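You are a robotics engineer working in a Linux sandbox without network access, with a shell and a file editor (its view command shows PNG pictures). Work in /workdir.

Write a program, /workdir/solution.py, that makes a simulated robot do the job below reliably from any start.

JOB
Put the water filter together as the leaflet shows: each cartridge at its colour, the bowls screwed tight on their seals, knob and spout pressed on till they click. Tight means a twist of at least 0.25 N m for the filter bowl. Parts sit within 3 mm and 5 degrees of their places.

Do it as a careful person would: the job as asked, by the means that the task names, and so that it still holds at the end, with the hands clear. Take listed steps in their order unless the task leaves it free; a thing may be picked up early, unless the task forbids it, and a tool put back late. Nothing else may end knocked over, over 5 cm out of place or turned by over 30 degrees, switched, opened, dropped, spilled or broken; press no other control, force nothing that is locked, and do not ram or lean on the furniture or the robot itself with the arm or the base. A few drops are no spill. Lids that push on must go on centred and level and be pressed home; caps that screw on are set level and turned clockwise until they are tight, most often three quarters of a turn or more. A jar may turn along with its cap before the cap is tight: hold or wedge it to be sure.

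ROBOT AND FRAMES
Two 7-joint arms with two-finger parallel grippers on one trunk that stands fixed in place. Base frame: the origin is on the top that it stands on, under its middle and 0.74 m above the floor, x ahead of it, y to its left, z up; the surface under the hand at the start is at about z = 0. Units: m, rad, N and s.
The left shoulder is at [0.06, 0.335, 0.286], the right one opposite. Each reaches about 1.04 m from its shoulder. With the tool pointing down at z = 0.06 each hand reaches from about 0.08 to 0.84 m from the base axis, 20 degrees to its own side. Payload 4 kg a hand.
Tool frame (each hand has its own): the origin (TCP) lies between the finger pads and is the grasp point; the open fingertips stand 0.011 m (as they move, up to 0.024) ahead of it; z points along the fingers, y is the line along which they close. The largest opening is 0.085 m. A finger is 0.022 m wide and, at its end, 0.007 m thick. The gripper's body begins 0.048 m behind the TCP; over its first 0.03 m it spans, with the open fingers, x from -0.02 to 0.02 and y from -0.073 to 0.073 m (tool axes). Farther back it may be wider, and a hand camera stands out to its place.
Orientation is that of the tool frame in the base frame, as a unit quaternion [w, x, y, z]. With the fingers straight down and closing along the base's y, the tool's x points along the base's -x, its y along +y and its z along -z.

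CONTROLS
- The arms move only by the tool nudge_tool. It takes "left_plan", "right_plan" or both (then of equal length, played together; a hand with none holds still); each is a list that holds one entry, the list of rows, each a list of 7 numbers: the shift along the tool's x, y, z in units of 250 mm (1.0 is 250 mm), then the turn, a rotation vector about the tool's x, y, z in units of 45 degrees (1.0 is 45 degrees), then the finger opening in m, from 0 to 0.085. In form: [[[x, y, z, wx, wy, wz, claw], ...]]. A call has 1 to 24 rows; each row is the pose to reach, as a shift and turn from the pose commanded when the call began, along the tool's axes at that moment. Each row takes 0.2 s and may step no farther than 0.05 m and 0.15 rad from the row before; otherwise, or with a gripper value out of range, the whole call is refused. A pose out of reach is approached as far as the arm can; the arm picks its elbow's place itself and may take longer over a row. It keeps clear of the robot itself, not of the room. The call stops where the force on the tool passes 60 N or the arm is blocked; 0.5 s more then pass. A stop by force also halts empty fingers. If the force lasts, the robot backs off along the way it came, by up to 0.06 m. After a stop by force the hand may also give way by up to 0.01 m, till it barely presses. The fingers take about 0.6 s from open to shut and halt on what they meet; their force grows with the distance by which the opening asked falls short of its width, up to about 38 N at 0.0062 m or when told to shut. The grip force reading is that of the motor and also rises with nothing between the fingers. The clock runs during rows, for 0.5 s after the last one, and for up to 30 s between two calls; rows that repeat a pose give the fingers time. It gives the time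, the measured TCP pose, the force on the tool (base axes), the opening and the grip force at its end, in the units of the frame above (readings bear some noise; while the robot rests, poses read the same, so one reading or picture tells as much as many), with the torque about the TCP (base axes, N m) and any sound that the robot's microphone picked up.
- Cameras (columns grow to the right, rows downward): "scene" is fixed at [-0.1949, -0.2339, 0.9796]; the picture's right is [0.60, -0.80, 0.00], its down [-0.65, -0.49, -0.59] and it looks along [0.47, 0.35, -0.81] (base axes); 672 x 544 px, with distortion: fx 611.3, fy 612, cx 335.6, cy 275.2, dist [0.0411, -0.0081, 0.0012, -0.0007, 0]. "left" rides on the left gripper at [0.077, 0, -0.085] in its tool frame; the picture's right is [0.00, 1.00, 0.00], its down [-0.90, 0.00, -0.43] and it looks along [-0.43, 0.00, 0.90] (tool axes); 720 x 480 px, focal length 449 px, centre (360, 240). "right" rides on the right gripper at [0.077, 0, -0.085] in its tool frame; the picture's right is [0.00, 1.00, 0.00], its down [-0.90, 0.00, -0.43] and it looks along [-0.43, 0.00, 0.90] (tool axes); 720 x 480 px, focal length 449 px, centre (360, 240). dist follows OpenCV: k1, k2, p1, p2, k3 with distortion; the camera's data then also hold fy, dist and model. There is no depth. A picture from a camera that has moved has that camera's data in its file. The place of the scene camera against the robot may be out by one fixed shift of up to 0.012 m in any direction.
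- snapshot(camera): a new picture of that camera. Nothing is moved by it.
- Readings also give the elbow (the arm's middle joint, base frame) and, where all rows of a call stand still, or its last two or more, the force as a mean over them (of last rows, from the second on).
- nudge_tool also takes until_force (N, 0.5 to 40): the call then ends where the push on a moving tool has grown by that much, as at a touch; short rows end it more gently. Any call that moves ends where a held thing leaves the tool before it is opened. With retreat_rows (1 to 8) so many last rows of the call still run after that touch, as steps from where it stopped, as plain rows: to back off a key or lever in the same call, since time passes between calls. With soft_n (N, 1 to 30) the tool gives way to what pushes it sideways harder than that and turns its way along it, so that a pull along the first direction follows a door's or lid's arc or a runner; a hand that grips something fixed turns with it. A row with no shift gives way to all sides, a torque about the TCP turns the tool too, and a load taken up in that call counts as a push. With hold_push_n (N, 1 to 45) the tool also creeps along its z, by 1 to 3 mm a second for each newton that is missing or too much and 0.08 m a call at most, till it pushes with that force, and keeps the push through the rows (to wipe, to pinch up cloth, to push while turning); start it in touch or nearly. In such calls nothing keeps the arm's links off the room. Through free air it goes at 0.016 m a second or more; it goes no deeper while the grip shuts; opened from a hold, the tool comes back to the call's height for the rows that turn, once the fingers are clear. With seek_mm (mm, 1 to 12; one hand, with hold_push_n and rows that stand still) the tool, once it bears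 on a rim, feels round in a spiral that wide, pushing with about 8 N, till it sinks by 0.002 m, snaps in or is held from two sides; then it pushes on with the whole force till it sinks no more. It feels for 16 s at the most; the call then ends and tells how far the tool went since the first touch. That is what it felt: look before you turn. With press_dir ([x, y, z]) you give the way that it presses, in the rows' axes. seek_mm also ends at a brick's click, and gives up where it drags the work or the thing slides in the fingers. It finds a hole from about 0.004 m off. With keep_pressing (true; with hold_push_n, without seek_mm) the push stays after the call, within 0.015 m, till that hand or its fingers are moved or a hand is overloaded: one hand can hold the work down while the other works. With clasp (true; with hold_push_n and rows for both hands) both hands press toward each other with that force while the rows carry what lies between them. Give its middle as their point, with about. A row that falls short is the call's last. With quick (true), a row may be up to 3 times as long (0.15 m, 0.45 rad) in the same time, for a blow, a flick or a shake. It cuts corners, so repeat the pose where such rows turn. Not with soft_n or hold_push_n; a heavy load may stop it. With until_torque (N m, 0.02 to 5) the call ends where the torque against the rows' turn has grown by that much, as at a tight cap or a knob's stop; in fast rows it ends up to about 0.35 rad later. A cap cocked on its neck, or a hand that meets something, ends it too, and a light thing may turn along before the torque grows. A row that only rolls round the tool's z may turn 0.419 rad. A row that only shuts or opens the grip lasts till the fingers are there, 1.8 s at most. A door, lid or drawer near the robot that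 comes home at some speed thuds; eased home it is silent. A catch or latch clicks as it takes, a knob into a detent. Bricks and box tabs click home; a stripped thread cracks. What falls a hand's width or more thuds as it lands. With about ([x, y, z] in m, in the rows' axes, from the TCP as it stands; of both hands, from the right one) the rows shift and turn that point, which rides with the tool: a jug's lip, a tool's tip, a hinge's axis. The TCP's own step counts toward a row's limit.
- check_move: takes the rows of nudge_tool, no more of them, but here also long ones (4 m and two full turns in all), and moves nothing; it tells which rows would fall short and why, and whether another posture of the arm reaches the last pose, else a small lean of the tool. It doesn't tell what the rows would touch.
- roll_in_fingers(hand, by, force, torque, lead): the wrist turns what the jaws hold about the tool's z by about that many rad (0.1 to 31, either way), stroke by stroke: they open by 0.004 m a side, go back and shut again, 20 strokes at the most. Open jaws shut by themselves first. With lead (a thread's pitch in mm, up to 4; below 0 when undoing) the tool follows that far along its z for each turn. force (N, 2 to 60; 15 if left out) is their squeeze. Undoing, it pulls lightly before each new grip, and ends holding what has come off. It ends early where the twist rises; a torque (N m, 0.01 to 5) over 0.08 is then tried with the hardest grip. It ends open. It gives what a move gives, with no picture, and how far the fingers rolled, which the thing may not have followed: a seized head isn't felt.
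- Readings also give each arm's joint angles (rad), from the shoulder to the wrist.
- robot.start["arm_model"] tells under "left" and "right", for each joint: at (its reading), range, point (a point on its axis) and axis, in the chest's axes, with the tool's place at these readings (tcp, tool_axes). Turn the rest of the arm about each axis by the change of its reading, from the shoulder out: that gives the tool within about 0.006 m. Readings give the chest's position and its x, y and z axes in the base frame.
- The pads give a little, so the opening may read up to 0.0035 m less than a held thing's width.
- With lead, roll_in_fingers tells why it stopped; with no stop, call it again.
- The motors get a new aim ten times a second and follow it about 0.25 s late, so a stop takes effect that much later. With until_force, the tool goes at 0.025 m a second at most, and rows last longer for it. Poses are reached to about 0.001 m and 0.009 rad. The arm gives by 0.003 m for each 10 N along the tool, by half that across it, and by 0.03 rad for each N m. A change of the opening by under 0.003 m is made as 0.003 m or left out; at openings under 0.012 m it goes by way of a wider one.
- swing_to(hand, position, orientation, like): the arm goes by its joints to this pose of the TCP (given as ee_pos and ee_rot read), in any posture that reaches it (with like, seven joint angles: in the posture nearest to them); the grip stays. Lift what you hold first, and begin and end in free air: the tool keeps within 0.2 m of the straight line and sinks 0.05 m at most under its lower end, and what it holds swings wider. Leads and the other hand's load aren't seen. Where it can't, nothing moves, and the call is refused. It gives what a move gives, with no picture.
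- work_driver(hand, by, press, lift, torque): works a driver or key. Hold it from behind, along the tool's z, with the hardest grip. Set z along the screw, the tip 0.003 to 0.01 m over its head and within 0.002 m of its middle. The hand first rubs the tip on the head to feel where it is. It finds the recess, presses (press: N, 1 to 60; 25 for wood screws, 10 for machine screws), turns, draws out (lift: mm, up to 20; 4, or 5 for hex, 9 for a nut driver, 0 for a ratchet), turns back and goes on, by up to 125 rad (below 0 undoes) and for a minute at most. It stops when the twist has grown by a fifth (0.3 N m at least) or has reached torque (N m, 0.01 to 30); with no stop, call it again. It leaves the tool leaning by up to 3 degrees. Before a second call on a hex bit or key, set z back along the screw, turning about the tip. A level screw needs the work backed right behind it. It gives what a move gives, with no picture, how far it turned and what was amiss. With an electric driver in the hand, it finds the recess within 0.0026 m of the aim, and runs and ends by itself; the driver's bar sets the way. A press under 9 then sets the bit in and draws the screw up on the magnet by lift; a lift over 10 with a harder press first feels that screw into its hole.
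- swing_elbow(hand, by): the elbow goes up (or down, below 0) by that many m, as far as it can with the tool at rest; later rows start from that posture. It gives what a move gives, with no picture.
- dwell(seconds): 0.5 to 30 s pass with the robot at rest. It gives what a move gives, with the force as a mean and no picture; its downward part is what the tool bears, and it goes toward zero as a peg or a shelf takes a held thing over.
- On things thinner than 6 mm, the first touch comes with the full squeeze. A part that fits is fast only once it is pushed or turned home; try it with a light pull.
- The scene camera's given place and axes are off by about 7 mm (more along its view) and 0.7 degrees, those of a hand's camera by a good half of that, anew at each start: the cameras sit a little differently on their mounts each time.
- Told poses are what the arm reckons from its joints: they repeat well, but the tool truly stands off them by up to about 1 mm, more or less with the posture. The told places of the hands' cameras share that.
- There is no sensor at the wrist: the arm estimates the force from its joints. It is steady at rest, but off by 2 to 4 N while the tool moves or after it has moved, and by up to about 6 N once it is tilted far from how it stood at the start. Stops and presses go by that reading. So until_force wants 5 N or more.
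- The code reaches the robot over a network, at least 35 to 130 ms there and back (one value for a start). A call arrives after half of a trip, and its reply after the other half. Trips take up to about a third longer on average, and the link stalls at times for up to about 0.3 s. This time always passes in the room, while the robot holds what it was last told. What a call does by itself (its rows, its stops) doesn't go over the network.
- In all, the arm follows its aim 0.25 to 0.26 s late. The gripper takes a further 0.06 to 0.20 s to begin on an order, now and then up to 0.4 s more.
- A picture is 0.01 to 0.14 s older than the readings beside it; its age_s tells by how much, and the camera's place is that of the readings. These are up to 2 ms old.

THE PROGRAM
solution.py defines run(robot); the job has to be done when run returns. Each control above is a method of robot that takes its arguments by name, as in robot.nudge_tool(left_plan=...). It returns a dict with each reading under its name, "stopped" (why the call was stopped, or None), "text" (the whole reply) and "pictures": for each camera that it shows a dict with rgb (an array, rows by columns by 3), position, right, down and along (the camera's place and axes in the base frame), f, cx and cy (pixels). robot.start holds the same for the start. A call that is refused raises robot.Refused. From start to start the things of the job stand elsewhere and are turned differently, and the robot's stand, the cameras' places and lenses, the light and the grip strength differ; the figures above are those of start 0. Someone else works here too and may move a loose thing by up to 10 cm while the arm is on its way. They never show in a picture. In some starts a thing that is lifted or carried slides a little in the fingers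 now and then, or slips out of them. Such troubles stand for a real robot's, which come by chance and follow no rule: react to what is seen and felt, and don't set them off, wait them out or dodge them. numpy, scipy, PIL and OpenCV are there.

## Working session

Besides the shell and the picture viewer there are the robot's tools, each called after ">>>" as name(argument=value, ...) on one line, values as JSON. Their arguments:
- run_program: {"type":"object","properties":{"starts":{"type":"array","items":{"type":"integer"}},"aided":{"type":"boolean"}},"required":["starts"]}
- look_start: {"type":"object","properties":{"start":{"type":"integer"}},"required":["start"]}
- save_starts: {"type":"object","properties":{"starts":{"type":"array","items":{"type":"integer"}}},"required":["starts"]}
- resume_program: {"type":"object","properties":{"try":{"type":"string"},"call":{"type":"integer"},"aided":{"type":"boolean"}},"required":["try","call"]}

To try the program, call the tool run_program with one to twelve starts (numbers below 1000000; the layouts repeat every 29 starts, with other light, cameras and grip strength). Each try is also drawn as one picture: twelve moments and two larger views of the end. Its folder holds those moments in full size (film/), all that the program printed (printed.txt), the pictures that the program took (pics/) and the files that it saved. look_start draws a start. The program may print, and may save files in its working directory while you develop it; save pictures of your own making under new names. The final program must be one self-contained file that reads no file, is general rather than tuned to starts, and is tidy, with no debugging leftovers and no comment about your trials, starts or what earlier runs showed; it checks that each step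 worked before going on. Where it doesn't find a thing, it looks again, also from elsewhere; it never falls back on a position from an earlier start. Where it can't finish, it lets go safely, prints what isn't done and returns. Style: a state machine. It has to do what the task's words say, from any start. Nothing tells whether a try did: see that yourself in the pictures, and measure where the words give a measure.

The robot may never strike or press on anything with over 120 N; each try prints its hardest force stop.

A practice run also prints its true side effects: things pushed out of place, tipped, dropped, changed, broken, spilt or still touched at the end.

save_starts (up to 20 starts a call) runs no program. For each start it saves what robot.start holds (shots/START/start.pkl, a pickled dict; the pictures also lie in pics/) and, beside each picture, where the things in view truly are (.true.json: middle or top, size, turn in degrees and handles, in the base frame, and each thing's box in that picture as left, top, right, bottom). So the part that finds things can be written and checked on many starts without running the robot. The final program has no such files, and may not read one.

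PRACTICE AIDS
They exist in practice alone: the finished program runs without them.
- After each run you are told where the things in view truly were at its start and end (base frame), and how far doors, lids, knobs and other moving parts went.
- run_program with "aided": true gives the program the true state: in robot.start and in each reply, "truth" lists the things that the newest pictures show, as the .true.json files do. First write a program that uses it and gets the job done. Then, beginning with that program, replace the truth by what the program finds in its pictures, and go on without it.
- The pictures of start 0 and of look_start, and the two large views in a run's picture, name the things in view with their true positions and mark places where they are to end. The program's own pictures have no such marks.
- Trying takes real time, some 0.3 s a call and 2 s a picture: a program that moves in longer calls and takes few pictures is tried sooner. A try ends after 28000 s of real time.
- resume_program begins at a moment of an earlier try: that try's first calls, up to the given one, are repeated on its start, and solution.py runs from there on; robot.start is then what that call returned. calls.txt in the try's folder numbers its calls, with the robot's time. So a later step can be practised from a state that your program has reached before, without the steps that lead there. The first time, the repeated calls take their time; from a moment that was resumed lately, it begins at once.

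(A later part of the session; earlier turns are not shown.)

```bash
cd /workdir; cat src/55_plans*; sed -n 1,200p src/60_job*
```

```text
# ---------------------------------------------------------------- how the parts are handled

def hold(point, tilt, back=0.0, yaw=0.0, cant=0.0):
    """A tool pose in a part's frame: it points at a point, tilted (degrees) about the line along which it closes."""
    axes = lean(math.radians(cant)) @ spin(math.radians(yaw)) @ lean(math.radians(tilt)) @ DOWNWARD
    return pose(point, axes) @ pose([0.0, 0.0, -back])


def axial_holds(*rows):
    """Holds on a part's axis, from rows of height, tilt, setback and cost; the camera goes to either side."""
    return [(hold(height * UP, sign * tilt, back), cost + 0.2 * (sign > 0 and tilt > 20))
            for height, tilt, back, cost in rows for sign in ((1, -1) if tilt % 180 else (1,))]


class Handling:
    """How a kind of part is held and set onto the head.

    The fingers come in at opening and read width on the part. The part's end first meets the head at height entry
    and comes to rest in the pose seat, or at most slack higher; once it is fast, it stands at height home.
    """

    def __init__(self, holds, opening, width, entry, seat, home, slack, margin=0.002):
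        self.holds, self.costs = np.array([item[0] for item in holds]), np.array([item[1] for item in holds])
        self.opening, self.width, self.entry, self.seat, self.home = opening, width, entry, seat, home
        self.slack, self.margin = slack, margin


CARTRIDGE_HANDLING = Handling(
    axial_holds((0.09, 0, 0, 0), (0.088, 15, 0, 0.2), (0.085, 30, 0, 0.5), (0.082, 45, 0, 0.9), (0.074, 40, 0.009, 1.3),
                (0.074, 50, 0.009, 1.2), (0.086, 50, 0.009, 1.4), (0.08, 62, 0.009, 1.6), (0.07, 90, 0.008, 2.0)),
    0.05, 0.034, 0.06, pose(DECK * UP), DECK, 0.011)
HANDLING = {
    SEAL: Handling(
        [(hold([SEAL.WALL, 0.0, 0.0025], tilt, 0.022 + 0.0002 * abs(tilt), yaw, cant), abs(tilt) / 8 + abs(cant) / 30)
         for tilt in (0, -12, 12, -24, 24) for yaw in (-90, 90) for cant in (0, -7, 7)],
        0.017, 0.006, 0.06, pose(0.0477 * UP, lean(-0.1)), DECK + 0.0005, 0.005, margin=-0.0005),
    **{kind: CARTRIDGE_HANDLING for kind in CARTRIDGES.values()},
    BOWL: Handling(
        axial_holds((0.089, 0, 0, 0), (0.089, 15, 0, 0.2), (0.087, 30, 0, 0.4), (0.083, 40, 0, 0.7), (0.072, 50, 0, 0.6),
                    (0.085, 50, 0, 0.7), (0.085, 62, 0, 1.1), (0.085, 75, 0, 1.6), (0.06, 90, 0, 2.0),
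                    (0.03, 130, 0, 2.0), (0.018, 180, 0, 2.0), (0.092, 22, 0.006, 2.2), (0.09, 35, 0.012, 2.2),
                    (0.085, 60, 0.012, 2.2), (0.07, 85, 0.012, 2.6)),
        0.072, 0.055, DECK + 0.104, pose(0.0485 * UP), 0.0395, 0.012),
    KNOB: Handling(
        axial_holds((0.0125, 0, 0.0145, 0), (0.0145, 15, 0.0145, 0.4), (0.016, 30, 0.016, 0.8), (0.014, 50, 0.018, 1.5),
                    (0.0125, 90, 0.014, 2.0), (0.011, 130, 0.018, 2.0), (0.0125, 180, 0.0145, 2.0)),
        0.042, 0.027, 0.053, pose(0.043 * UP), 0.042, 0.005, margin=0.0015),
    SPOUT: Handling(
        [(hold([0.008, 0.0, 0.128], tilt, 0.0, yaw), abs(tilt) / 25 + yaw / 120) for tilt in (0, -15, 15, -30, 30)
         for yaw in (0, 180)]
        + [(hold(height * UP, sign * tilt, back, yaw), cost) for sign in (-1, 1) for yaw in (-90, 90)
           for height, tilt, back, cost in ((0.036, 50, 0.0235, 3.0), (0.036, 65, 0.021, 3.3), (0.085, 90, 0.02, 3.5))],
        0.028, 0.008, 0.056, pose(0.0368 * UP), 0.0355, 0.009, margin=0.0005),
}
SPINS = pose(axes=spin(np.arange(24) * np.pi / 12))
APPROACH = np.array([0.0, 0.02, 0.04, 0.06])
GOOSENECK = pose(axes=spin(-np.pi / 2))


def alike(kind, frame):
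    """All the frames that describe a part at this pose equally well."""
    if kind is SPOUT:
        return frame[None]
    if kind is SEAL and slant(frame) > 0.14:
        return frame @ pose(axes=spin(heading(frame[2, :2]) + np.array([-0.2, 0.0, 0.2])))
    frames = [frame, turned_over(kind, frame)] if kind in CARTRIDGES.values() else [frame]
    return np.concatenate([item @ pose(axes=spin(heading(item[2, :2]))) @ SPINS for item in frames])


def backed(tools, distances):
    """Tool poses drawn back along their own z; a list of distances adds an axis."""
    steps = pose(np.multiply.outer(-np.asarray(distances), UP))
    return (tools[..., None, :, :] if np.ndim(distances) else tools) @ steps


class Move:
    """A way to bring a part from one frame to another: the arm, its hold, and how high the part goes over each."""

    def __init__(self, arm, grasp, source, lift, target, drop):
        self.arm, self.grasp, self.source, self.lift, self.target, self.drop = arm, grasp, source, lift, target, drop


def centred(grasp, planned):
    """A measured hold, less what the closing fingers take out: they bring the part midway and square between them."""
    off = inverse(planned) @ grasp
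    return planned @ pose(origin(off) * [1, 0, 1], lean(turn_vector(off[:3, :3])[1]))


def held_balls(kind, grasp):
    balls = kind.balls()
    return np.column_stack([carry(inverse(grasp), balls[:, :3]), balls[:, 3]])


def stations(arm, kind, frames, height, solids, holds=None):
    """The cost and the posture of each hold (rows) on a part at each frame (columns), with room to come and go."""
    handling = HANDLING[kind]
    tools = frames @ (handling.holds if holds is None else holds)[:, None]
    poses = np.concatenate([backed(tools, APPROACH), raised(tools[:, :, None], np.array([0.5, 1.0]) * height)], axis=2)
    shut = arm.hand_gap(tools, [TABLE], handling.width, NO_LOAD) > handling.margin
    cost, postures = np.full(shut.shape, np.inf), np.zeros(shut.shape + (7,))
    cost[shut], postures[shut] = arm.strain(poses[shut], solids, handling.opening, margin=handling.margin)
    return cost, postures


def moves(arms, kind, frame, targets, drop, solids, dearest=np.inf):
    """Yields the moves that bring a part from its frame to one of the targets, the easiest first."""
    handling, sources, lift, options = HANDLING[kind], alike(kind, frame), 0.05, []
    for arm in arms:
        picks, pick_postures = stations(arm, kind, sources, lift, solids)
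        usable = np.flatnonzero(np.isfinite(picks).any(axis=1) & (handling.costs < dearest))
        if not len(usable):
            continue
        sets, set_postures = stations(arm, kind, targets, drop, solids, handling.holds[usable])
        for row, h in enumerate(usable):
            way = np.abs(pick_postures[h][:, None] - set_postures[row]) @ [2, 1, 1, 1, 1, 1, 0.7]
            cost = handling.costs[h] + picks[h][:, None] + sets[row] + 0.12 * way + 0.4 * arm.parked
            for i, j in zip(*np.unravel_index(np.argsort(cost, axis=None)[:2], cost.shape)):
                if np.isfinite(cost[i, j]):
                    options.append((cost[i, j], Move(arm, handling.holds[h], sources[i], lift, targets[j], drop)))
    for _, move in sorted(options, key=lambda option: option[0]):
        yield move


def prying(seal, board):
    """Tool paths that grip a seal across its boss and rock it up and sideways until one side stands free."""
    stages = [(0.0, 0, 0.0), (0.001, 6, 0.0013), (0.002, 12, 0.0022), (0.005, 15, 0.0022), (0.008, 18, 0.0022),
              (0.011, 20, 0.0015)]
    rocking = np.array([pose([shift, 0.0, rise], lean(math.radians(angle))) for shift, angle, rise in stages])
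    choices = list(itertools.product((-1, 1), np.arange(-6, 6) * np.pi / 12, (-90, 90), (0, -12, 12, -24, 24)))
    paths = [pose(carry(seal, SEAL.middle), board[:3, :3] @ spin(side * np.pi / 2 + skew))
             @ rocking @ hold(np.zeros(3), tilt, 0.0155, yaw) for side, skew, yaw, tilt in choices]
    return np.array(paths), np.array([1.5 * abs(skew) + abs(tilt) / 10 for _, skew, _, tilt in choices])


def drawing(spout, height):
    """Frames through which the spout leaves its holder.

    It is set upright and then leans as the light board would if it came along, so that the stem can't wedge.
    """
    upright = pose(carry(spout, 0.01 * UP) - 0.01 * UP, spin(heading(axis(spout, 0))))
    rises = np.linspace(0.0, height, 7)
    return upright @ pose(np.outer(rises, UP), lean(-rises / norm(HOLDER - BOARD_END)))


def camera_over(eye, target):
    """The tool's pose for a picture from eye toward target, with the robot's forward direction up in it."""
    sight = unit(np.subtract(target, eye))
    right = unit(np.cross(sight, [1.0, 0.0, 0.0]))
    return pose(eye, np.column_stack([right, np.cross(sight, right), sight])) @ inverse(CAMERA_MOUNT)


def viewpoints(target, distance):
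    """Camera poses that show a point a little above the picture's middle, with their slants and distances."""
    slants, bearings, rolls, spans = (grid.ravel() for grid in np.meshgrid(
        [0.1, 0.35, 0.6, 0.85], np.arange(10) * np.pi / 5, np.arange(8) * np.pi / 4, [distance, 1.35 * distance]))
    sights = spin(bearings) @ lean(slants) @ DOWNWARD @ spin(rolls)
    return pose(target - spans[:, None] * sights[..., 2], sights @ turn([-0.15, 0.0, 0.0])), slants, spans

# ---------------------------------------------------------------- the job

SURVEY = [((0.38, 0.28, 0.62), (0.32, 0.34, 0.0)), ((0.36, 0.08, 0.58), (0.3, 0.0, 0.0)),
          ((0.5, 0.2, 0.62), (0.62, 0.12, 0.0)), ((0.45, 0.27, 0.6), (0.6, 0.45, 0.0))]
RESTS = [(1.4, 0.32, 0.48), (0.7, 0.32, 0.52), (0.0, 0.32, 0.5), (-0.1, 0.32, 0.5), (-0.2, 0.32, 0.5), (-0.35, 0.32, 0.52)]
FAR_LOOKS = [(0.04, 0.36, 0.1), (0.06, 0.36, 0.35)]
NEAR_LOOKS = [(0.15, 0.15, 0.35), (0.15, 0.15, 0.35), (0.0, 0.17, 0.35), (-0.05, 0.17, 0.6)]
TIGHT = 0.55
MOST_TRIES = 12


class Step:
    """One line of the leaflet: a kind of part and its place on the head."""

    def __init__(self, name, kind, place):
        self.name, self.kind, self.place = name, kind, place
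        self.part, self.done, self.tries, self.clicks = None, False, 0, 0


class Job:
    """A state machine: each state is a method that returns the next one. A setback leads to recover."""

    def __init__(self, robot):
        self.rig = Rig(robot)
        self.arms = list(self.rig.arms.values())
        self.scene = Scene(self.rig)
        self.views, self.head_views, self.heads, self.steps, self.unseen = [], {}, {}, [], None
        self.rough = list(self.arms)
        self.step = self.move = None
        self.setbacks = 0

    def run(self):
        state = self.survey
        while state:
            try:
                state = state()
            except Setback as setback:
                print(f"Setback in {state.__name__}: {setback}.")
                self.setbacks += 1
                if self.step:
                    self.step.part.troubles += 1
                if isinstance(setback, Slip):
                    self.scene.lose(self.step.part, origin(self.move.arm.tool) * [1, 1, 0])
                state = self.recover if self.setbacks < 60 else self.finish

    # ------------------------------------------------------------ getting about

    def park(self, arm):
        """Puts an arm up and out of the other's way."""
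        solids, outward = self.scene.solids(), np.sign(arm.chain.shoulder[1])
        for bearing, reach, height in RESTS:
            rest = pose(arm.chain.shoulder * [1, 1, 0], spin(outward * bearing)) @ pose([reach, 0, height], spin(np.pi) @ DOWNWARD)
            if not arm.parked and arm.hand_gap(rest, solids) > 0.02:
                arm.parked = arm.travel(rest, solids)
        if not arm.parked:
            raise Setback(f"the {arm.name} arm finds no way to a resting place")

    def go(self, arm, goal, without=None):
        self.park(arm.other)
        if not arm.travel(goal, self.scene.solids(without)):
            raise Setback(f"the {arm.name} hand has no clear way")

    def look(self, arms, target, distance, slant_wanted, earlier=(), variety=0.0):
        """A picture of a point by the first arm that can take one, from another side than the earlier ones.

        What the other hand holds is seen from its side, along the line on which the fingers close.
        """
        solids, holders = self.scene.solids(), [arm for arm in self.arms if len(arm.load)]
        cameras, slants, spans = viewpoints(target, distance)
        wish = 2 * np.abs(slants - slant_wanted) + 2 * (spans / distance - 1)
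        sights = unit(origin(cameras) - target)
        if earlier:
            aside = [np.arccos(np.clip(sights @ unit(origin(view.camera) - target), -1, 1)) for view in earlier]
            turned = [apart(cameras, view.camera)[1] for view in earlier]
            wish += 4 * ramp(np.min(aside, axis=0), 0.5, 0.0) + variety * ramp(np.min(turned, axis=0), 1.2, 0.0)
        for holder in holders:
            solids = solids + holder.chain.solids(holder.joints)
            wish += 5 * (1 - np.abs(sights @ axis(holder.tool, 1)))
        hiding = [solid for solid in solids + MAST if solid.distance(target) > 0.012 and solid.bound < 0.5]
        lines = target + sights[:, None] * np.linspace(0.04, distance, 8)[:, None]
        wish += 4 * ramp(clearance(lines, 0.0, hiding), 0.03, 0.0)
        tools = cameras @ inverse(CAMERA_MOUNT)
        for arm in arms:
            strain, postures = arm.strain(tools[:, None], solids, FULL_OPENING, margin=0.02 + 0.02 * len(holders))
            cost = wish + strain + 0.2 * np.abs(postures - arm.joints).sum(axis=1)
            for i in np.argsort(cost)[:min(6, np.isfinite(cost).sum())]:
                if not holders:
                    self.park(arm.other)
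                arm.opening = FULL_OPENING
                if arm.travel(tools[i], solids):
                    return arm.snapshot()
        raise Setback("no camera can be brought to see the place")

    def handiest(self, *points):
        """The arms, the one that reaches the points more easily first."""
        return sorted(self.arms, key=lambda arm: 0.06 * arm.parked + max(
            abs(norm((point - arm.chain.shoulder)[:2]) - 0.36) for point in points))

    def withdraw(self, arm, height):
        """Lifts a hand straight up, or else back along its fingers."""
        if arm.tool[2, 3] < height:
            solids, rise = self.scene.solids(self.step and self.step.part), height - arm.tool[2, 3]
            for goal in (raised(arm.tool, rise), backed(arm.tool, min(rise, 0.08))):
                path = between(arm.tool, goal, np.linspace(0.0, 1.0, 6))
                gaps = arm.hand_gap(path, solids)
                if gaps.min() > min(gaps[0], 0.004) - 0.002 and arm.passable(path):
                    arm.slide(goal)
                    return

    def spot(self, arm, height=0.0):
        """The present step's place on the head, as this arm measures it."""
        return self.heads[arm] @ pose(self.step.place + height * UP)

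    # ------------------------------------------------------------ states that take stock

    def survey(self):
        """Pictures from high up, until they show the head and the leaflet."""
        scene, arms = self.scene, sorted(self.arms, key=lambda arm: -abs(arm.tool[1, 3]))
        scene.head = scene.leaflet = None
        for number, stop in enumerate(SURVEY):
            for arm in arms:
                side = [1, np.sign(arm.chain.shoulder[1]), 1]
                if number:
                    arm.other.travel(camera_over(*(np.array(SURVEY[0]) * side * [1, -1, 1])), scene.solids())
                if arm.travel(camera_over(*(np.array(stop) * side)), scene.solids()):
                    self.views.append(arm.snapshot())
                if number and (head := find_head(self.views)) is not None:
                    scene.head, scene.leaflet = head, find_leaflet(self.views, head)
                    if scene.leaflet is not None:
                        return self.take_stock
        raise Setback("the head and the leaflet were not both found")

    def calibrate(self, arm, stops):
        """A hand looks at the head from several sides, which tells where the head is and how the camera sits."""
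        views = self.head_views.setdefault(arm, [])
        for x, distance, tilt in stops:
            try:
                views.append(self.look([arm], carry(self.scene.head, [x, 0.0, 0.05]), distance, tilt, views, 3.0))
            except Setback as setback:
                print(f"The {arm.name} hand leaves out a look at the head: {setback}.")
        if len(views) < 2:
            raise Setback(f"the {arm.name} camera can't be brought to see the head")
        head = self.heads.get(arm, fit(views[:1], HEAD_STAGES, self.scene.head, FLAT_PLAY)[0])
        for _ in range(2):
            head, share = fit(views, HEAD_STAGES, pose(origin(head) * [1, 1, 0], head[:3, :3]),
                              [0.01, 0.01, 0.0002, 0.0, 0.0, 0.03], calibrate=True)
        if share < 0.65:
            views.clear()
            raise Setback(f"the {arm.name} camera's pictures of the head don't agree")
        self.heads[arm] = self.scene.head = head
        return views

    def take_stock(self):
        """Reads the necks' colours, lists the steps, and notes the parts that the pictures so far show."""
        for arm in self.handiest(origin(self.scene.head)):
            self.views += self.calibrate(arm, FAR_LOOKS)
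        colours = neck_colours(self.views, self.scene.head)
        if colours is None:
            raise Setback("the necks' colours can't be told")
        necks = sorted(colours, key=lambda colour: -norm(carry(self.scene.head, colours[colour])))
        self.steps = [Step(f"{kind.name} at the {colour} neck", kind, colours[colour])
                      for kinds in ([SEAL] * 3, [CARTRIDGES[colour] for colour in necks], [BOWL] * 3)
                      for kind, colour in zip(kinds, necks)]
        self.steps += [Step("knob", KNOB, STEM), Step("spout", SPOUT, SOCKET)]
        self.scene.update(self.views)
        self.unseen = self.scene.cells()
        for view in self.views:
            self.unseen = self.unseen[~view.shows(self.unseen, 0.06)]
        return self.search

    def search(self):
        """Looks for the parts that aren't known: from two sides where there is a hint of one, else all over the table."""
        scene = self.scene
        last = max(scene.hints, key=lambda hint: hint[0], default=(0.0, None, origin(scene.head)))[2]
        for tilt in (0.15, 0.5, 0.3):
            unseen, self.unseen, visited = scene.cells() if self.unseen is None else self.unseen, None, []
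            while scene.lost() and len(unseen):
                hints = [(merit, place) for merit, kind, place in scene.hints if any(part.kind is kind for part in scene.lost())
                         and all(norm(place - other) > 0.05 for other in visited)]
                if hints:
                    target, looks = max(hints, key=lambda hint: hint[0])[1], [(0.32, tilt), (0.32, 0.6)]
                    visited.append(target)
                else:
                    company = (norm(unseen[:, None] - unseen) < 0.15).sum(axis=1)
                    target, looks = unseen[np.argmax(company - 45 * norm(unseen - last))], [(0.4, tilt)]
                unseen, views = unseen[norm(unseen - target) > 0.08], []
                with contextlib.suppress(Setback):
                    for distance, slant_wanted in looks:
                        views.append(self.look(self.handiest(target), target, distance, slant_wanted, views))
                        unseen = unseen[~views[-1].shows(unseen, 0.06)]
                if views:
                    scene.update(views)
        return self.finish if scene.lost() else self.choose

    def look_closer(self):
        """Once all that stands on the table is known, a hand can go near the head and measure finely."""
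        arm = min(self.rough, key=lambda arm: arm.parked)
        self.calibrate(arm, NEAR_LOOKS)
        self.rough.remove(arm)
        return self.choose
```

```bash
cd /workdir; sed -n 200,545p src/60_job*
```

```text
        return self.choose

    def choose(self):
        """Takes up the first step that is not done, with the nearest loose part of its kind."""
        if self.scene.lost():
            return self.search
        self.scene.hints.clear()
        if self.rough:
            return self.look_closer
        step = next((step for step in self.steps if not step.done), None)
        if step is None or step.tries >= MOST_TRIES:
            return self.finish
        self.step, self.rig.whim = step, min(0.5 * max(step.tries - 1, 0), 2.0)
        step.tries += 1
        if step.part and step.part.seated:
            return self.check
        place = carry(self.scene.head, step.place)
        step.part = min((part for part in self.scene.parts if part.kind is step.kind and not part.seated),
                        key=lambda part: norm(part.middle - place) + 0.3 * part.troubles - 0.7 * (part is step.part))
        return self.examine

    def examine(self):
        """Measures the part from two sides, or from more while the pictures leave a doubt."""
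        scene, part, kind = self.scene, self.step.part, self.step.kind
        arms, views, place = self.handiest(part.middle, carry(scene.head, self.step.place)), [], part.middle
        for tilt in (0.2, 0.6, 0.7, 0.45):
            views.append(self.look(arms, part.middle, 0.24 + kind.length / 2, tilt, views))
            scene.update(views[-1:])
            if scene.lost() or norm(part.middle - place) > 0.025:
                return self.choose
            if len(views) > 1:
                if kind in (SEAL, SPOUT):
                    scene.follow_board(views)
                merit, frame, sure = measure(views, kind, part.frame, scene.clutter(part))
                part.frame = scene.borne(frame) if kind is SEAL else frame
                if sure and merit > SURE:
                    break
        if merit < LIKELY:
            scene.lose(part)
            raise Setback(f"the pictures of the {kind.name} don't agree")
        return self.loosen if kind is SEAL and scene.on_boss(part.frame) else self.plan

    # ------------------------------------------------------------ states that move a part

    def approach(self, arm, frame, grasp, opening, deeper=0.0):
        """Brings the open fingers round a part, after a last look at it; returns its frame."""
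        part, kind = self.step.part, self.step.kind
        arm.opening = opening
        self.go(arm, backed(frame @ grasp, APPROACH[-1]))
        view, clutter = arm.snapshot(), self.scene.clutter(part)
        if in_sight(view, kind, frame, clutter) > 0.35:
            seen, share = refit([view], kind, frame, 0.004, clutter, resting=True)
            if share < 0.3 or norm(origin(seen) - origin(frame)) > 0.005:
                raise Setback(f"the {kind.name} is not where it was")
            frame = part.frame = shifted(frame, carry(seen, kind.middle) - carry(frame, kind.middle))
        arm.settle(backed(frame @ grasp, APPROACH[-1] - 0.01))
        if arm.feel(backed(frame @ grasp, -deeper)) > 0.004 + deeper:
            raise Setback(f"the fingers met something on their way to the {kind.name}")
        if self.rig.reading["stopped"]:
            arm.slide(backed(arm.tool, 0.001))
        return frame

    def loosen(self):
        """A seal hugs its boss too closely to be pinched, so it is first rocked half off."""
        part = self.step.part
        flat = pose(origin(part.frame) * [1, 1, 0] + SHOULDER * UP)
        paths, costs = prying(flat, self.scene.board)
        poses = np.concatenate([backed(paths[:, 0], APPROACH[:0:-1]), paths, raised(paths[:, -1:], 0.04)], axis=1)
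        solids, options = self.scene.solids(part), []
        for arm in self.arms:
            strain, postures = arm.strain(poses, solids, 0.07)
            cost = costs + strain + 0.1 * np.abs(postures - arm.joints).sum(axis=1) + 0.4 * arm.parked
            options += [(cost[i], arm, paths[i]) for i in np.flatnonzero(np.isfinite(cost))]
        for _, arm, path in sorted(options, key=lambda option: option[0])[:30]:
            grasp = inverse(flat) @ path[0]
            if (next(self.onto_head(self.scene.borne(path[-1] @ inverse(grasp))), None)
                    and arm.has_way(arm.tool, backed(path[0], APPROACH[-1]), self.scene.solids())):
                break
        else:
            raise Setback("no hand can get at the seal")
        path = self.approach(arm, flat, grasp, 0.07) @ inverse(flat) @ path
        arm.settle(path[0])
        arm.grip(0.063)
        arm.grip(0.055)
        arm.nudge(path[1:])
        arm.grip(0.068)
        arm.slide(raised(arm.tool, 0.04))
        part.frame = path[-1] @ inverse(grasp)
        return self.examine

    def onto_head(self, frame, any_turn=False):
        """The moves that bring the part from a frame to its place; the spout's gooseneck has to end over the knob."""
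        step, handling = self.step, HANDLING[self.step.kind]
        turns = GOOSENECK[None] if step.kind is SPOUT and not any_turn else SPINS
        return moves(self.arms, step.kind, frame, self.scene.head @ pose(step.place) @ turns @ handling.seat,
                     handling.entry + 0.018 - handling.seat[2, 3], self.scene.solids(step.part), np.inf if any_turn else 3.0)

    def plan(self):
        """Finds a move onto the head, or else one to a place from which there is such a move."""
        kind, part, solids = self.step.kind, self.step.part, self.scene.solids(self.step.part)

        def by_the_way():
            if kind is SPOUT:
                yield from itertools.islice(self.onto_head(part.frame, any_turn=True), 6)
            for spot in self.scene.free_spots(part, part.middle, 6):
                for frame in shifted(kind.stagings, spot):
                    ways = list(itertools.islice(moves(self.arms, kind, part.frame, alike(kind, frame), 0.05, solids), 2))
                    if ways and next(self.onto_head(frame), None):
                        yield from ways

        for self.move in itertools.chain(itertools.islice(self.onto_head(part.frame), 12), by_the_way()):
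            if self.has_way(self.move, solids):
                return self.pick
        raise Setback(f"no hand can bring the {kind.name} to its place")

    def has_way(self, move, solids):
        """Whether the hand would get to the part, and on with it."""
        arm, kind = move.arm, self.step.kind
        grasp, opening = move.source @ move.grasp, arm.opening
        arm.opening = HANDLING[kind].opening
        able = arm.has_way(arm.tool, backed(grasp, APPROACH[-1]), solids + kind.solids(move.source))
        arm.load = held_balls(kind, move.grasp)
        able = able and arm.has_way(raised(grasp, move.lift), raised(move.target @ move.grasp, move.drop), solids)
        arm.opening, arm.load = opening, NO_LOAD
        return able

    def pick(self):
        move, kind = self.move, self.step.kind
        arm, handling = move.arm, HANDLING[kind]
        frame = self.approach(arm, move.source, move.grasp, handling.opening, 0.003 * (kind is SEAL))
        arm.grip(max(handling.width - 0.009, 0.0))
        if abs(arm.width - handling.width) > 0.0035:
            raise Setback(f"the fingers closed to {arm.width:.3f} m, which is not the {kind.name}")
        move.grasp = centred(inverse(frame) @ arm.tool, move.grasp)
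        arm.load = held_balls(kind, move.grasp)
        lifted, self.step.clicks = raised(arm.tool, move.lift), self.rig.clicks
        if kind is SPOUT and self.scene.in_holder(frame):
            self.draw_out(arm, drawing(frame, 0.03) @ move.grasp)
        arm.arrive(arm.slide(lifted, 0.015), lifted)
        return self.bring

    def draw_out(self, arm, path):
        """Takes the spout out of its holder, and sees that the board stays behind."""
        arm.settle(path[0])
        arm.arrive(arm.play(path, 0.004), path[-1])
        if hangs(arm.snapshot(), self.scene.board, 0.03):
            arm.play(path[::-1], 0.004)
            self.let_go(arm)
            raise Setback("the board came up with the spout")

    def bring(self):
        move, kind, arm = self.move, self.step.kind, self.move.arm
        if self.on_head(move.target):
            move.target = self.heads[arm] @ inverse(self.scene.head) @ move.target
        self.go(arm, raised(move.target @ move.grasp, move.drop), self.step.part)
        if abs(arm.width - HANDLING[kind].width) > 0.0035:
            arm.load = NO_LOAD
            raise Slip(f"the {kind.name} is no longer in the fingers")
        return self.lower

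    def on_head(self, frame):
        return norm((origin(frame) - carry(self.scene.head, self.step.place))[:2]) < 0.01

    def side_view(self, arm, frame):
        """The other hand's picture of what a hand holds, in the holder's measure of the room; None if there is none."""
        with contextlib.suppress(Setback):
            view = self.look([arm.other], carry(frame, 0.04 * UP), 0.27, 0.85)
            view.move(self.heads[arm] @ inverse(self.heads[arm.other]))
            return view
        return None

    def lower(self):
        """Measures how the part sits in the fingers, lowers it until it rests, and lets go."""
        move, part, kind, arm = self.move, self.step.part, self.step.kind, self.move.arm
        for number, aside in enumerate((0.0, 0.0, 0.0025, -0.0025)):
            held, views = arm.tool @ inverse(move.grasp), [arm.snapshot()]
            if (kind is SPOUT or number) and (view := self.side_view(arm, held)):
                views = [view] if kind is SPOUT else views + [view]
            seen = inverse(fit_in_hand(views, arm.tool, kind, held)) @ arm.tool
            move.grasp = seen if kind is SEAL else centred(seen, move.grasp)
            goal = move.target @ move.grasp
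            goal = shifted(goal, aside * unit(np.cross(axis(goal, 1), UP)))
            arm.settle(raised(goal, move.drop - 0.008))
            if arm.feel(raised(goal, -0.012)) - 0.012 < HANDLING[kind].slack:
                break
            arm.settle(raised(goal, move.drop))
        else:
            raise Setback(f"the {kind.name} does not go down into its place")
        part.frame, part.seated = move.target, self.on_head(move.target)
        if kind is SPOUT and part.seated:
            ready = apart(move.target, self.spot(arm) @ GOOSENECK)[1] < 0.05 and move.grasp[2, 3] > 0.11
            part.seated = ready and self.press(arm)
        self.let_go(arm)
        return self.check if part.seated else self.choose

    def let_go(self, arm):
        arm.load = NO_LOAD
        arm.grip(HANDLING[self.step.kind].opening + 0.005 * (self.step.kind is SEAL))
        arm.slide(backed(arm.tool, APPROACH[-1]), 0.02)

    # ------------------------------------------------------------ states that make a part fast

    def check(self):
        """Sees that the part sits at its place; one that doesn't is loose again, or lost."""
        step, part, kind = self.step, self.step.part, self.step.kind
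        if kind is BOWL:
            return self.screw
        home, views = self.scene.head @ pose(step.place + HANDLING[kind].home * UP) @ GOOSENECK, []
        clutter = self.scene.clutter(part, on_head=True)
        for tilt in (0.3, 0.55):
            views.append(self.look(self.handiest(origin(home)), carry(home, kind.middle), 0.21 + kind.length / 2, tilt, views))
            home = self.spot(views[-1].arm, HANDLING[kind].home) @ GOOSENECK
            if sits(views[-1], kind, home, clutter):
                part.frame, step.done = home, kind is not KNOB
                return self.snap_on if kind is KNOB else self.choose
        frame, share = max((refit(views, kind, raised(home, rise), 0.007, clutter) for rise in (0.0, 0.01, 0.02)),
                           key=lambda item: item[1])
        self.scene.lose(part, origin(home))
        part.frame = frame if share > 0.5 else None
        raise Setback(f"the {step.name} does not sit right")

    def over_place(self, height, opening):
        """Brings a hand upright over the step's place, to that height of its TCP; returns the arm and its pose."""
        solids, options = self.scene.solids(), []
        for arm in self.arms:
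            tools = self.spot(arm, height) @ SPINS @ pose(axes=DOWNWARD)
            strain, postures = arm.strain(raised(tools[:, None], np.array([0.0, -0.01, 0.03])),
                                          self.scene.solids(self.step.part), opening)
            cost = strain + 0.15 * np.abs(postures - arm.joints).sum(axis=1) + 0.2 * np.abs(postures[:, 6]) + 0.6 * arm.parked
            options += [(cost[i], arm, tools[i]) for i in np.flatnonzero(np.isfinite(cost))]
        for _, arm, tool in sorted(options, key=lambda option: option[0])[:8]:
            self.park(arm.other)
            arm.opening = opening
            if arm.travel(raised(tool, 0.03), solids):
                return arm, tool
        raise Setback(f"no hand gets upright over the {self.step.name}")

    def top_at(self, arm, tool, expected):
        """Feels with the shut fingertips for the top of what is at the step's place."""
        level = self.spot(arm)[2, 3] + fingertip(0.0)
        arm.settle(raised(tool, level + expected + 0.016 - tool[2, 3]))
        arm.grip(0.0)
        arm.feel(raised(tool, level + expected - 0.008 - tool[2, 3]))
        return arm.tool[2, 3] - level

    def screw(self):
        """Turns the bowl down from above until it is tight, and feels that it has gone all the way."""
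        step, handling = self.step, HANDLING[BOWL]
        arm, tool = self.over_place(handling.seat[2, 3] + 0.089, handling.opening + 0.006)
        if arm.feel(tool) > 0.004:
            self.scene.lose(step.part)
            raise Setback("the fingers don't get round the bowl")
        tight = False
        for _ in range(4):
            reply = arm.command("roll_in_fingers", hand=arm.name, by=12, force=20, torque=TIGHT, lead=3)
            if tight := "twist" in str(reply["stopped"]):
                break
        arm.opening = handling.opening
        arm.slide(raised(arm.tool, 0.045))
        home = handling.home + BOWL.length
        top = self.top_at(arm, pose(origin(tool), spin(heading(-axis(arm.tool, 0))) @ DOWNWARD), home)
        arm.slide(raised(arm.tool, 0.03))
        if not tight or abs(top - home) > 0.0022:
            print(f"The {step.name} is not tight; its top stands {top - home:.4f} m high.")
            return self.unscrew
        step.part.frame, step.done = self.spot(arm, handling.home), True
        return self.choose

    def unscrew(self):
        """Undoes a bowl that has not gone home, and sets it level on its thread again."""
        handling = HANDLING[BOWL]
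        arm, tool = self.over_place(handling.seat[2, 3] + 0.083, handling.opening + 0.006)
        arm.feel(tool)
        arm.command("roll_in_fingers", hand=arm.name, by=-26, force=30, lead=-3)
        arm.grip(handling.width - 0.009)
        level = pose([*origin(tool)[:2], arm.tool[2, 3]], spin(heading(-axis(arm.tool, 0))) @ DOWNWARD)
        arm.slide(raised(level, 0.006), 0.004)
        arm.feel(raised(level, -0.012))
        self.let_go(arm)
        return self.choose

    def press(self, arm):
        """Pushes straight down, harder and harder; returns whether the part has clicked home."""
        down = (inverse(arm.tool)[:3, :3] @ -UP).tolist()
        for force in (12, 18, 24, 30, 37, 45, 45):
            if self.rig.clicks == self.step.clicks:
                arm.nudge(np.tile(arm.tool, (5, 1, 1)), hold_push_n=force, press_dir=down)
        if self.rig.clicks == self.step.clicks:
            arm.slide(raised(arm.tool, -0.017), 0.002)
        return self.rig.clicks > self.step.clicks

    def snap_on(self):
        home = HANDLING[KNOB].home + KNOB.length
        arm, tool = self.over_place(home + fingertip(0.0) + 0.012, 0.0)
        if abs(self.top_at(arm, tool, home) - home) > 0.004:
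            self.scene.lose(self.step.part)
            raise Setback("the knob is not on its stem")
        self.step.done = self.press(arm)
        arm.slide(raised(arm.tool, 0.04))
        return self.choose

    # ------------------------------------------------------------ states that end something

    def recover(self):
        """Puts down what is held, gets the hands up, and goes on from what is known."""
        for arm in self.arms:
            if len(arm.load):
                self.put_down(arm)
            elif not arm.parked and self.step:
                arm.grip(max(arm.opening, HANDLING[self.step.kind].opening))
            self.withdraw(arm, 0.2)
        return self.choose if self.steps else self.survey if self.scene.leaflet is None else self.take_stock

    def put_down(self, arm):
        """Sets the held part on a bare place of the table, as it hangs in the hand."""
        part, kind = self.step.part, self.step.kind
        if not part.seated:
            held = arm.tool @ inverse(self.move.grasp)
            for spot in self.scene.free_spots(part, origin(held), 8):
                goal = shifted(arm.tool, spot - carry(held, kind.middle) * [1, 1, 0] - kind.lowest(held) * UP)
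                if arm.travel(raised(goal, 0.03), self.scene.solids(part)):
                    arm.feel(raised(goal, -0.015))
                    break
            self.scene.lose(part, carry(arm.tool @ inverse(self.move.grasp), kind.middle) * [1, 1, 0])
        self.let_go(arm)

    def finish(self):
        """Gets the hands clear and tells what is left."""
        for arm in self.arms:
            try:
                if len(arm.load):
                    self.put_down(arm)
                self.withdraw(arm, 0.2)
                self.park(arm)
            except Setback as setback:
                print(f"The {arm.name} hand stays where it is: {setback}.")
        undone = [step.name for step in self.steps if not step.done] if self.steps else ["the whole assembly"]
        undone += [f"finding the {part.kind.name}" for part in self.scene.lost() if self.steps]
        print("Not done: " + ", ".join(undone) + "." if undone else "The water filter is put together.")


def run(robot):
    Job(robot).run()
```

```bash
cd /workdir; cat dev/hooks.py; cat dev/ed.py; cat dev/o_cap.py; cat dev/sb.sh; grep -n "\.cold" -r src dev/*.py | head; ls runs | tail -15; du -sh runs; df -h /workdir | tail -1
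```

```text
# ======== development hooks
import pickle as _pk, functools as _ft, time as _tm, traceback as _tb
_S={'n':0,'truth':[],'job':None,'state':'','meta':[]}
_LOG=open('log.txt','w')
def _log(*a): _print('%6.1f'%_S['job'].rig.reading['clock'],*a,flush=True,file=_LOG)
import builtins as _b
_print=_b.print
def print(*a):
    _log('>>',*a)
    if not str(a[0]).startswith('Setback'): _print(*a)
def _mm(v,d=1): return (np.asarray(v)*1000).round(d).tolist()
def _err(kind,frame):
    c=carry(frame,[0.0285,0,0.0755] if kind is SPOUT else kind.middle)
    tt=[t for t in _S['truth'] if kind.name in t['name']]
    if not tt: return 'at %s tilt %.0f'%(_mm(c,0),np.degrees(slant(frame)))
    t=min(tt,key=lambda t:norm(c-t['centre']))
    s='err %s tilt %.0f/%s'%(_mm(c-t['centre']),np.degrees(slant(frame)),t['tilt'])
    if kind is BOWL and 60<t['tilt']<120: s+=' yawerr %.0f'%np.degrees(wrap(heading(axis(frame))-np.radians(t['yaw']-90)))
    if kind is SPOUT: s+=' yawerr %.0f'%np.degrees(wrap(heading(axis(frame,0))-np.radians(t['yaw']-90)))
    return s
_cmd=Arm.command
def _command(self,control,**k):
    r=_cmd(self,control,**k)
    if control=='snapshot':
        _S['truth']=r.get('truth') or []; p=r['pictures'][self.name]; j=_S['job']
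        _S['meta'].append(dict(hand=self.name,pic={a:b for a,b in p.items() if a!='rgb'},truth=_S['truth'],state=_S['state'],lens=self.lens,step=j.step and j.step.name,
            grasp=j.move and j.move.grasp,heads={a.name:h for a,h in j.heads.items()},leaflet=j.scene.leaflet,board=j.scene.board,parts=[(q.kind.name,q.frame,q.seated) for q in j.scene.parts],
            last={a:b for a,b in self.rig.reading.items() if a not in('pictures','text','truth','arm_model')}))
        _pk.dump(_S['meta'],open('meta.pkl','wb'))
    elif control=='swing_to': _S['swings']=_S.get('swings',0)+1; _log('   swing',r['stopped'] or '')
    elif control=='roll_in_fingers': _log('  roll',r.get('fingers rolled'),r.get('stopped'),'z',_mm(self.tool[2,3]),r.get('heard',''))
    elif control=='nudge_tool':
        if 'hold_push_n' in k: _log('  push',k['hold_push_n'],'z',_mm(self.tool[2,3]),r[self.name+'_contact_force'],r.get('heard',''),r['stopped'] or '')
        elif r.get('heard') or 'out of reach' in r['text'] or (r['stopped'] and 'as much as' not in r['stopped']): _log('  !!',r.get('heard',''),r['stopped'],'reach' if 'out of reach' in r['text'] else '')
    elif control=='check_move' and 'fall short' in r['text']: _log('  check_move:',r['text'][:160].replace('\n',' '))
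    return r
Arm.command=_command
def _wrap(name):
    f=getattr(Job,name)
    @_ft.wraps(f)
    def g(self):
        _S['job']=self; _S['state']=name; t=_tm.process_time()
        if name not in('choose',): _log(name,'[%s]'%(self.step and self.step.name) if name in('examine','screw','snap_on') else '','#%d'%len(_S['meta']))
        r=f(self)
        if name in('take_stock','look_closer'):
            for a in self.arms: _log('  ',a.name,'head',_mm(origin(self.heads[a])),np.degrees(heading(axis(self.heads[a],0))).round(2),'lens',_mm(origin(a.lens)),_mm(turn_vector(a.lens[:3,:3])))
        if name in('take_stock','search'): _log('   lost',[p.kind.name for p in self.scene.lost()])
        if name=='take_stock' and 'ONLY' in globals(): self.steps=[q for q in self.steps if ONLY(q)]
        if name=='examine' and self.step.part.frame is not None: _log('  ',_err(self.step.kind,self.step.part.frame))
        if name=='plan':
            m=self.move; _log('  ',m.arm.name,'hold',_mm(origin(m.grasp),0),'tilt %.0f'%np.degrees(np.arctan2(-m.grasp[0,2],-m.grasp[2,2])),'on head' if self.on_head(m.target) else 'STAGING %s'%_mm(origin(m.target),0),'cpu %.1f'%(_tm.process_time()-t))
        if name=='pick': _log('   width',self.move.arm.width,self.move.arm.squeeze)
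        return r
    setattr(Job,name,g)
for _n in ('survey','take_stock','look_closer','search','choose','examine','loosen','plan','pick','bring','lower','check','screw','unscrew','snap_on','recover','finish'): _wrap(_n)
_fih=fit_in_hand
def fit_in_hand(views,tool,kind,frame):
    r=_fih(views,tool,kind,frame); _log('   hand',[v.arm.name[0] for v in views],'expected',_err(kind,frame),'fitted',_err(kind,r)); return r
_feel=Arm.feel
def _f(self,goal,*a,**k):
    r=_feel(self,goal,*a,**k); _log('   feel short %.1f z %.1f'%(r*1000,self.tool[2,3]*1000)); return r
Arm.feel=_f
_refit=refit
def refit(views,kind,frame,reach,*a,**k):
    r=_refit(views,kind,frame,reach,*a,**k)
    if reach<0.0065: _log('   refit',len(views),'share %.2f moved %.1f'%(r[1],1000*norm(origin(r[0])-origin(frame))),_err(kind,r[0]))
    return r
_sits=sits
def sits(view,kind,home,solids):
    global fit
    f0=fit
    def g(*a,**k):
        r=f0(*a,**k); _log('   sits share %.2f moved %.1f %.1f'%(r[1],1000*apart(r[0],a[2])[0],np.degrees(apart(r[0],a[2])[1])),'home',_err(kind,home)); return r
    fit=g
    try: return _sits(view,kind,home,solids)
    finally: fit=f0
_measure=measure
def measure(views,kind,frame,solids):
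    r=_measure(views,kind,frame,solids); _log('   measure',len(views),'%.2f'%r[0],'' if r[2] else 'UNSURE'); return r
_hangs=hangs
def hangs(view,board,height):
    global fit_board
    f0=fit_board; q=[]
    def g(*a,**k):
        r=f0(*a,**k); q.append(round(float(r[1]),2)); return r
    fit_board=g
    try: r=_hangs(view,board,height)
    finally: fit_board=f0
    _log('   hangs',r,q,[(t['centre'],t['tilt']) for t in _S['truth'] if 'board' in t['name']]); return r
_lose=Scene.lose
def lose(self,part,place=None):
    _log('   LOSE',part.kind.name,_err(part.kind,part.frame) if part.frame is not None else ''); _lose(self,part,place)
Scene.lose=lose
_run=run
def run(robot):
    import os; _print(os.getcwd(),file=_LOG)
    _pk.dump({k:v for k,v in robot.start.items() if k!='pictures'},open('start.pkl','wb'))
    try: _run(robot)
    except Exception: _log(_tb.format_exc()); _print('CRASH',_tb.format_exc()[-300:])
    _print('setbacks',_S['job'].setbacks)
class F:
    def __init__(s,n): import glob; s.p=glob.glob('/workdir/src/%s*'%n)[0]; s.s=open(s.p).read()
    def rep(s,a,b):
        assert s.s.count(a)==1,(s.s.count(a),a); s.s=s.s.replace(a,b); return s
    def cut(s,a,b,new):
        assert s.s.count(a)==1,(s.s.count(a),a); i=s.s.index(a); j=s.s.index(b,i) if b else len(s.s); s.s=s.s[:i]+new+s.s[j:]; return s
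    def save(s): open(s.p,'w').write(s.s)
MOST_TRIES=5
_choose=Job.choose
def choose(self):
    return self.finish if self.rig.reading['clock']>2000 else _choose(self)
Job.choose=choose
_look=Job.look
def look(self,*a,**k):
    if _S['state']=='search' and _S.get('looks',0)>30: raise Setback('dev cap')
    r=_look(self,*a,**k)
    if _S['state']=='search': _S['looks']=_S.get('looks',0)+1
    return r
Job.look=look
for d in /workdir/runs/$1*; do echo "== $(basename $d)"; awk '/\[.*\] #/{s=$0; sub(/.*\[/,"",s); sub(/\].*/,"",s)} /#[0-9]+$/{n=$NF} /LOSE|UNSURE|hangs True|>> [^N]|!!|STAGING|Trace|Error|lost \[.+\]/{ if ($0 !~ /put together/) print substr($0,1,150) "  {" s " " n "}"}' $d/log.txt; done
src/30_views.py:49:        self.light, self.cold, self.layers = colour_layers(cv2.GaussianBlur(self.rgb, (0, 0), 0.7) + 6)
dev/c11.py:6:        pig=(1-v.cold)*np.exp(v.light); L=v.layers; plain=1-np.max([L[k] for k in('red','green','blue')],axis=0)
dev/c11.py:7:        haze=plain*ramp(v.cold,.1,.3)*ramp(pig,.75,.55)
dev/c8.py:11:        pig=(1-v.cold)*np.exp(v.light)
dev/c8.py:12:        ims+=[g(bgr(v)),g(col(v.cold/1.6)),g(col(1-pig))]
033_start16
034_start20
035_start17
036_start186
036_start187
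036_start188
036_start189
036_start190
036_start191
036_start192
036_start193
036_start194
036_start195
036_start196
036_start197
958M	runs
/dev/vda        252G  2.5G   79G   4% /
```

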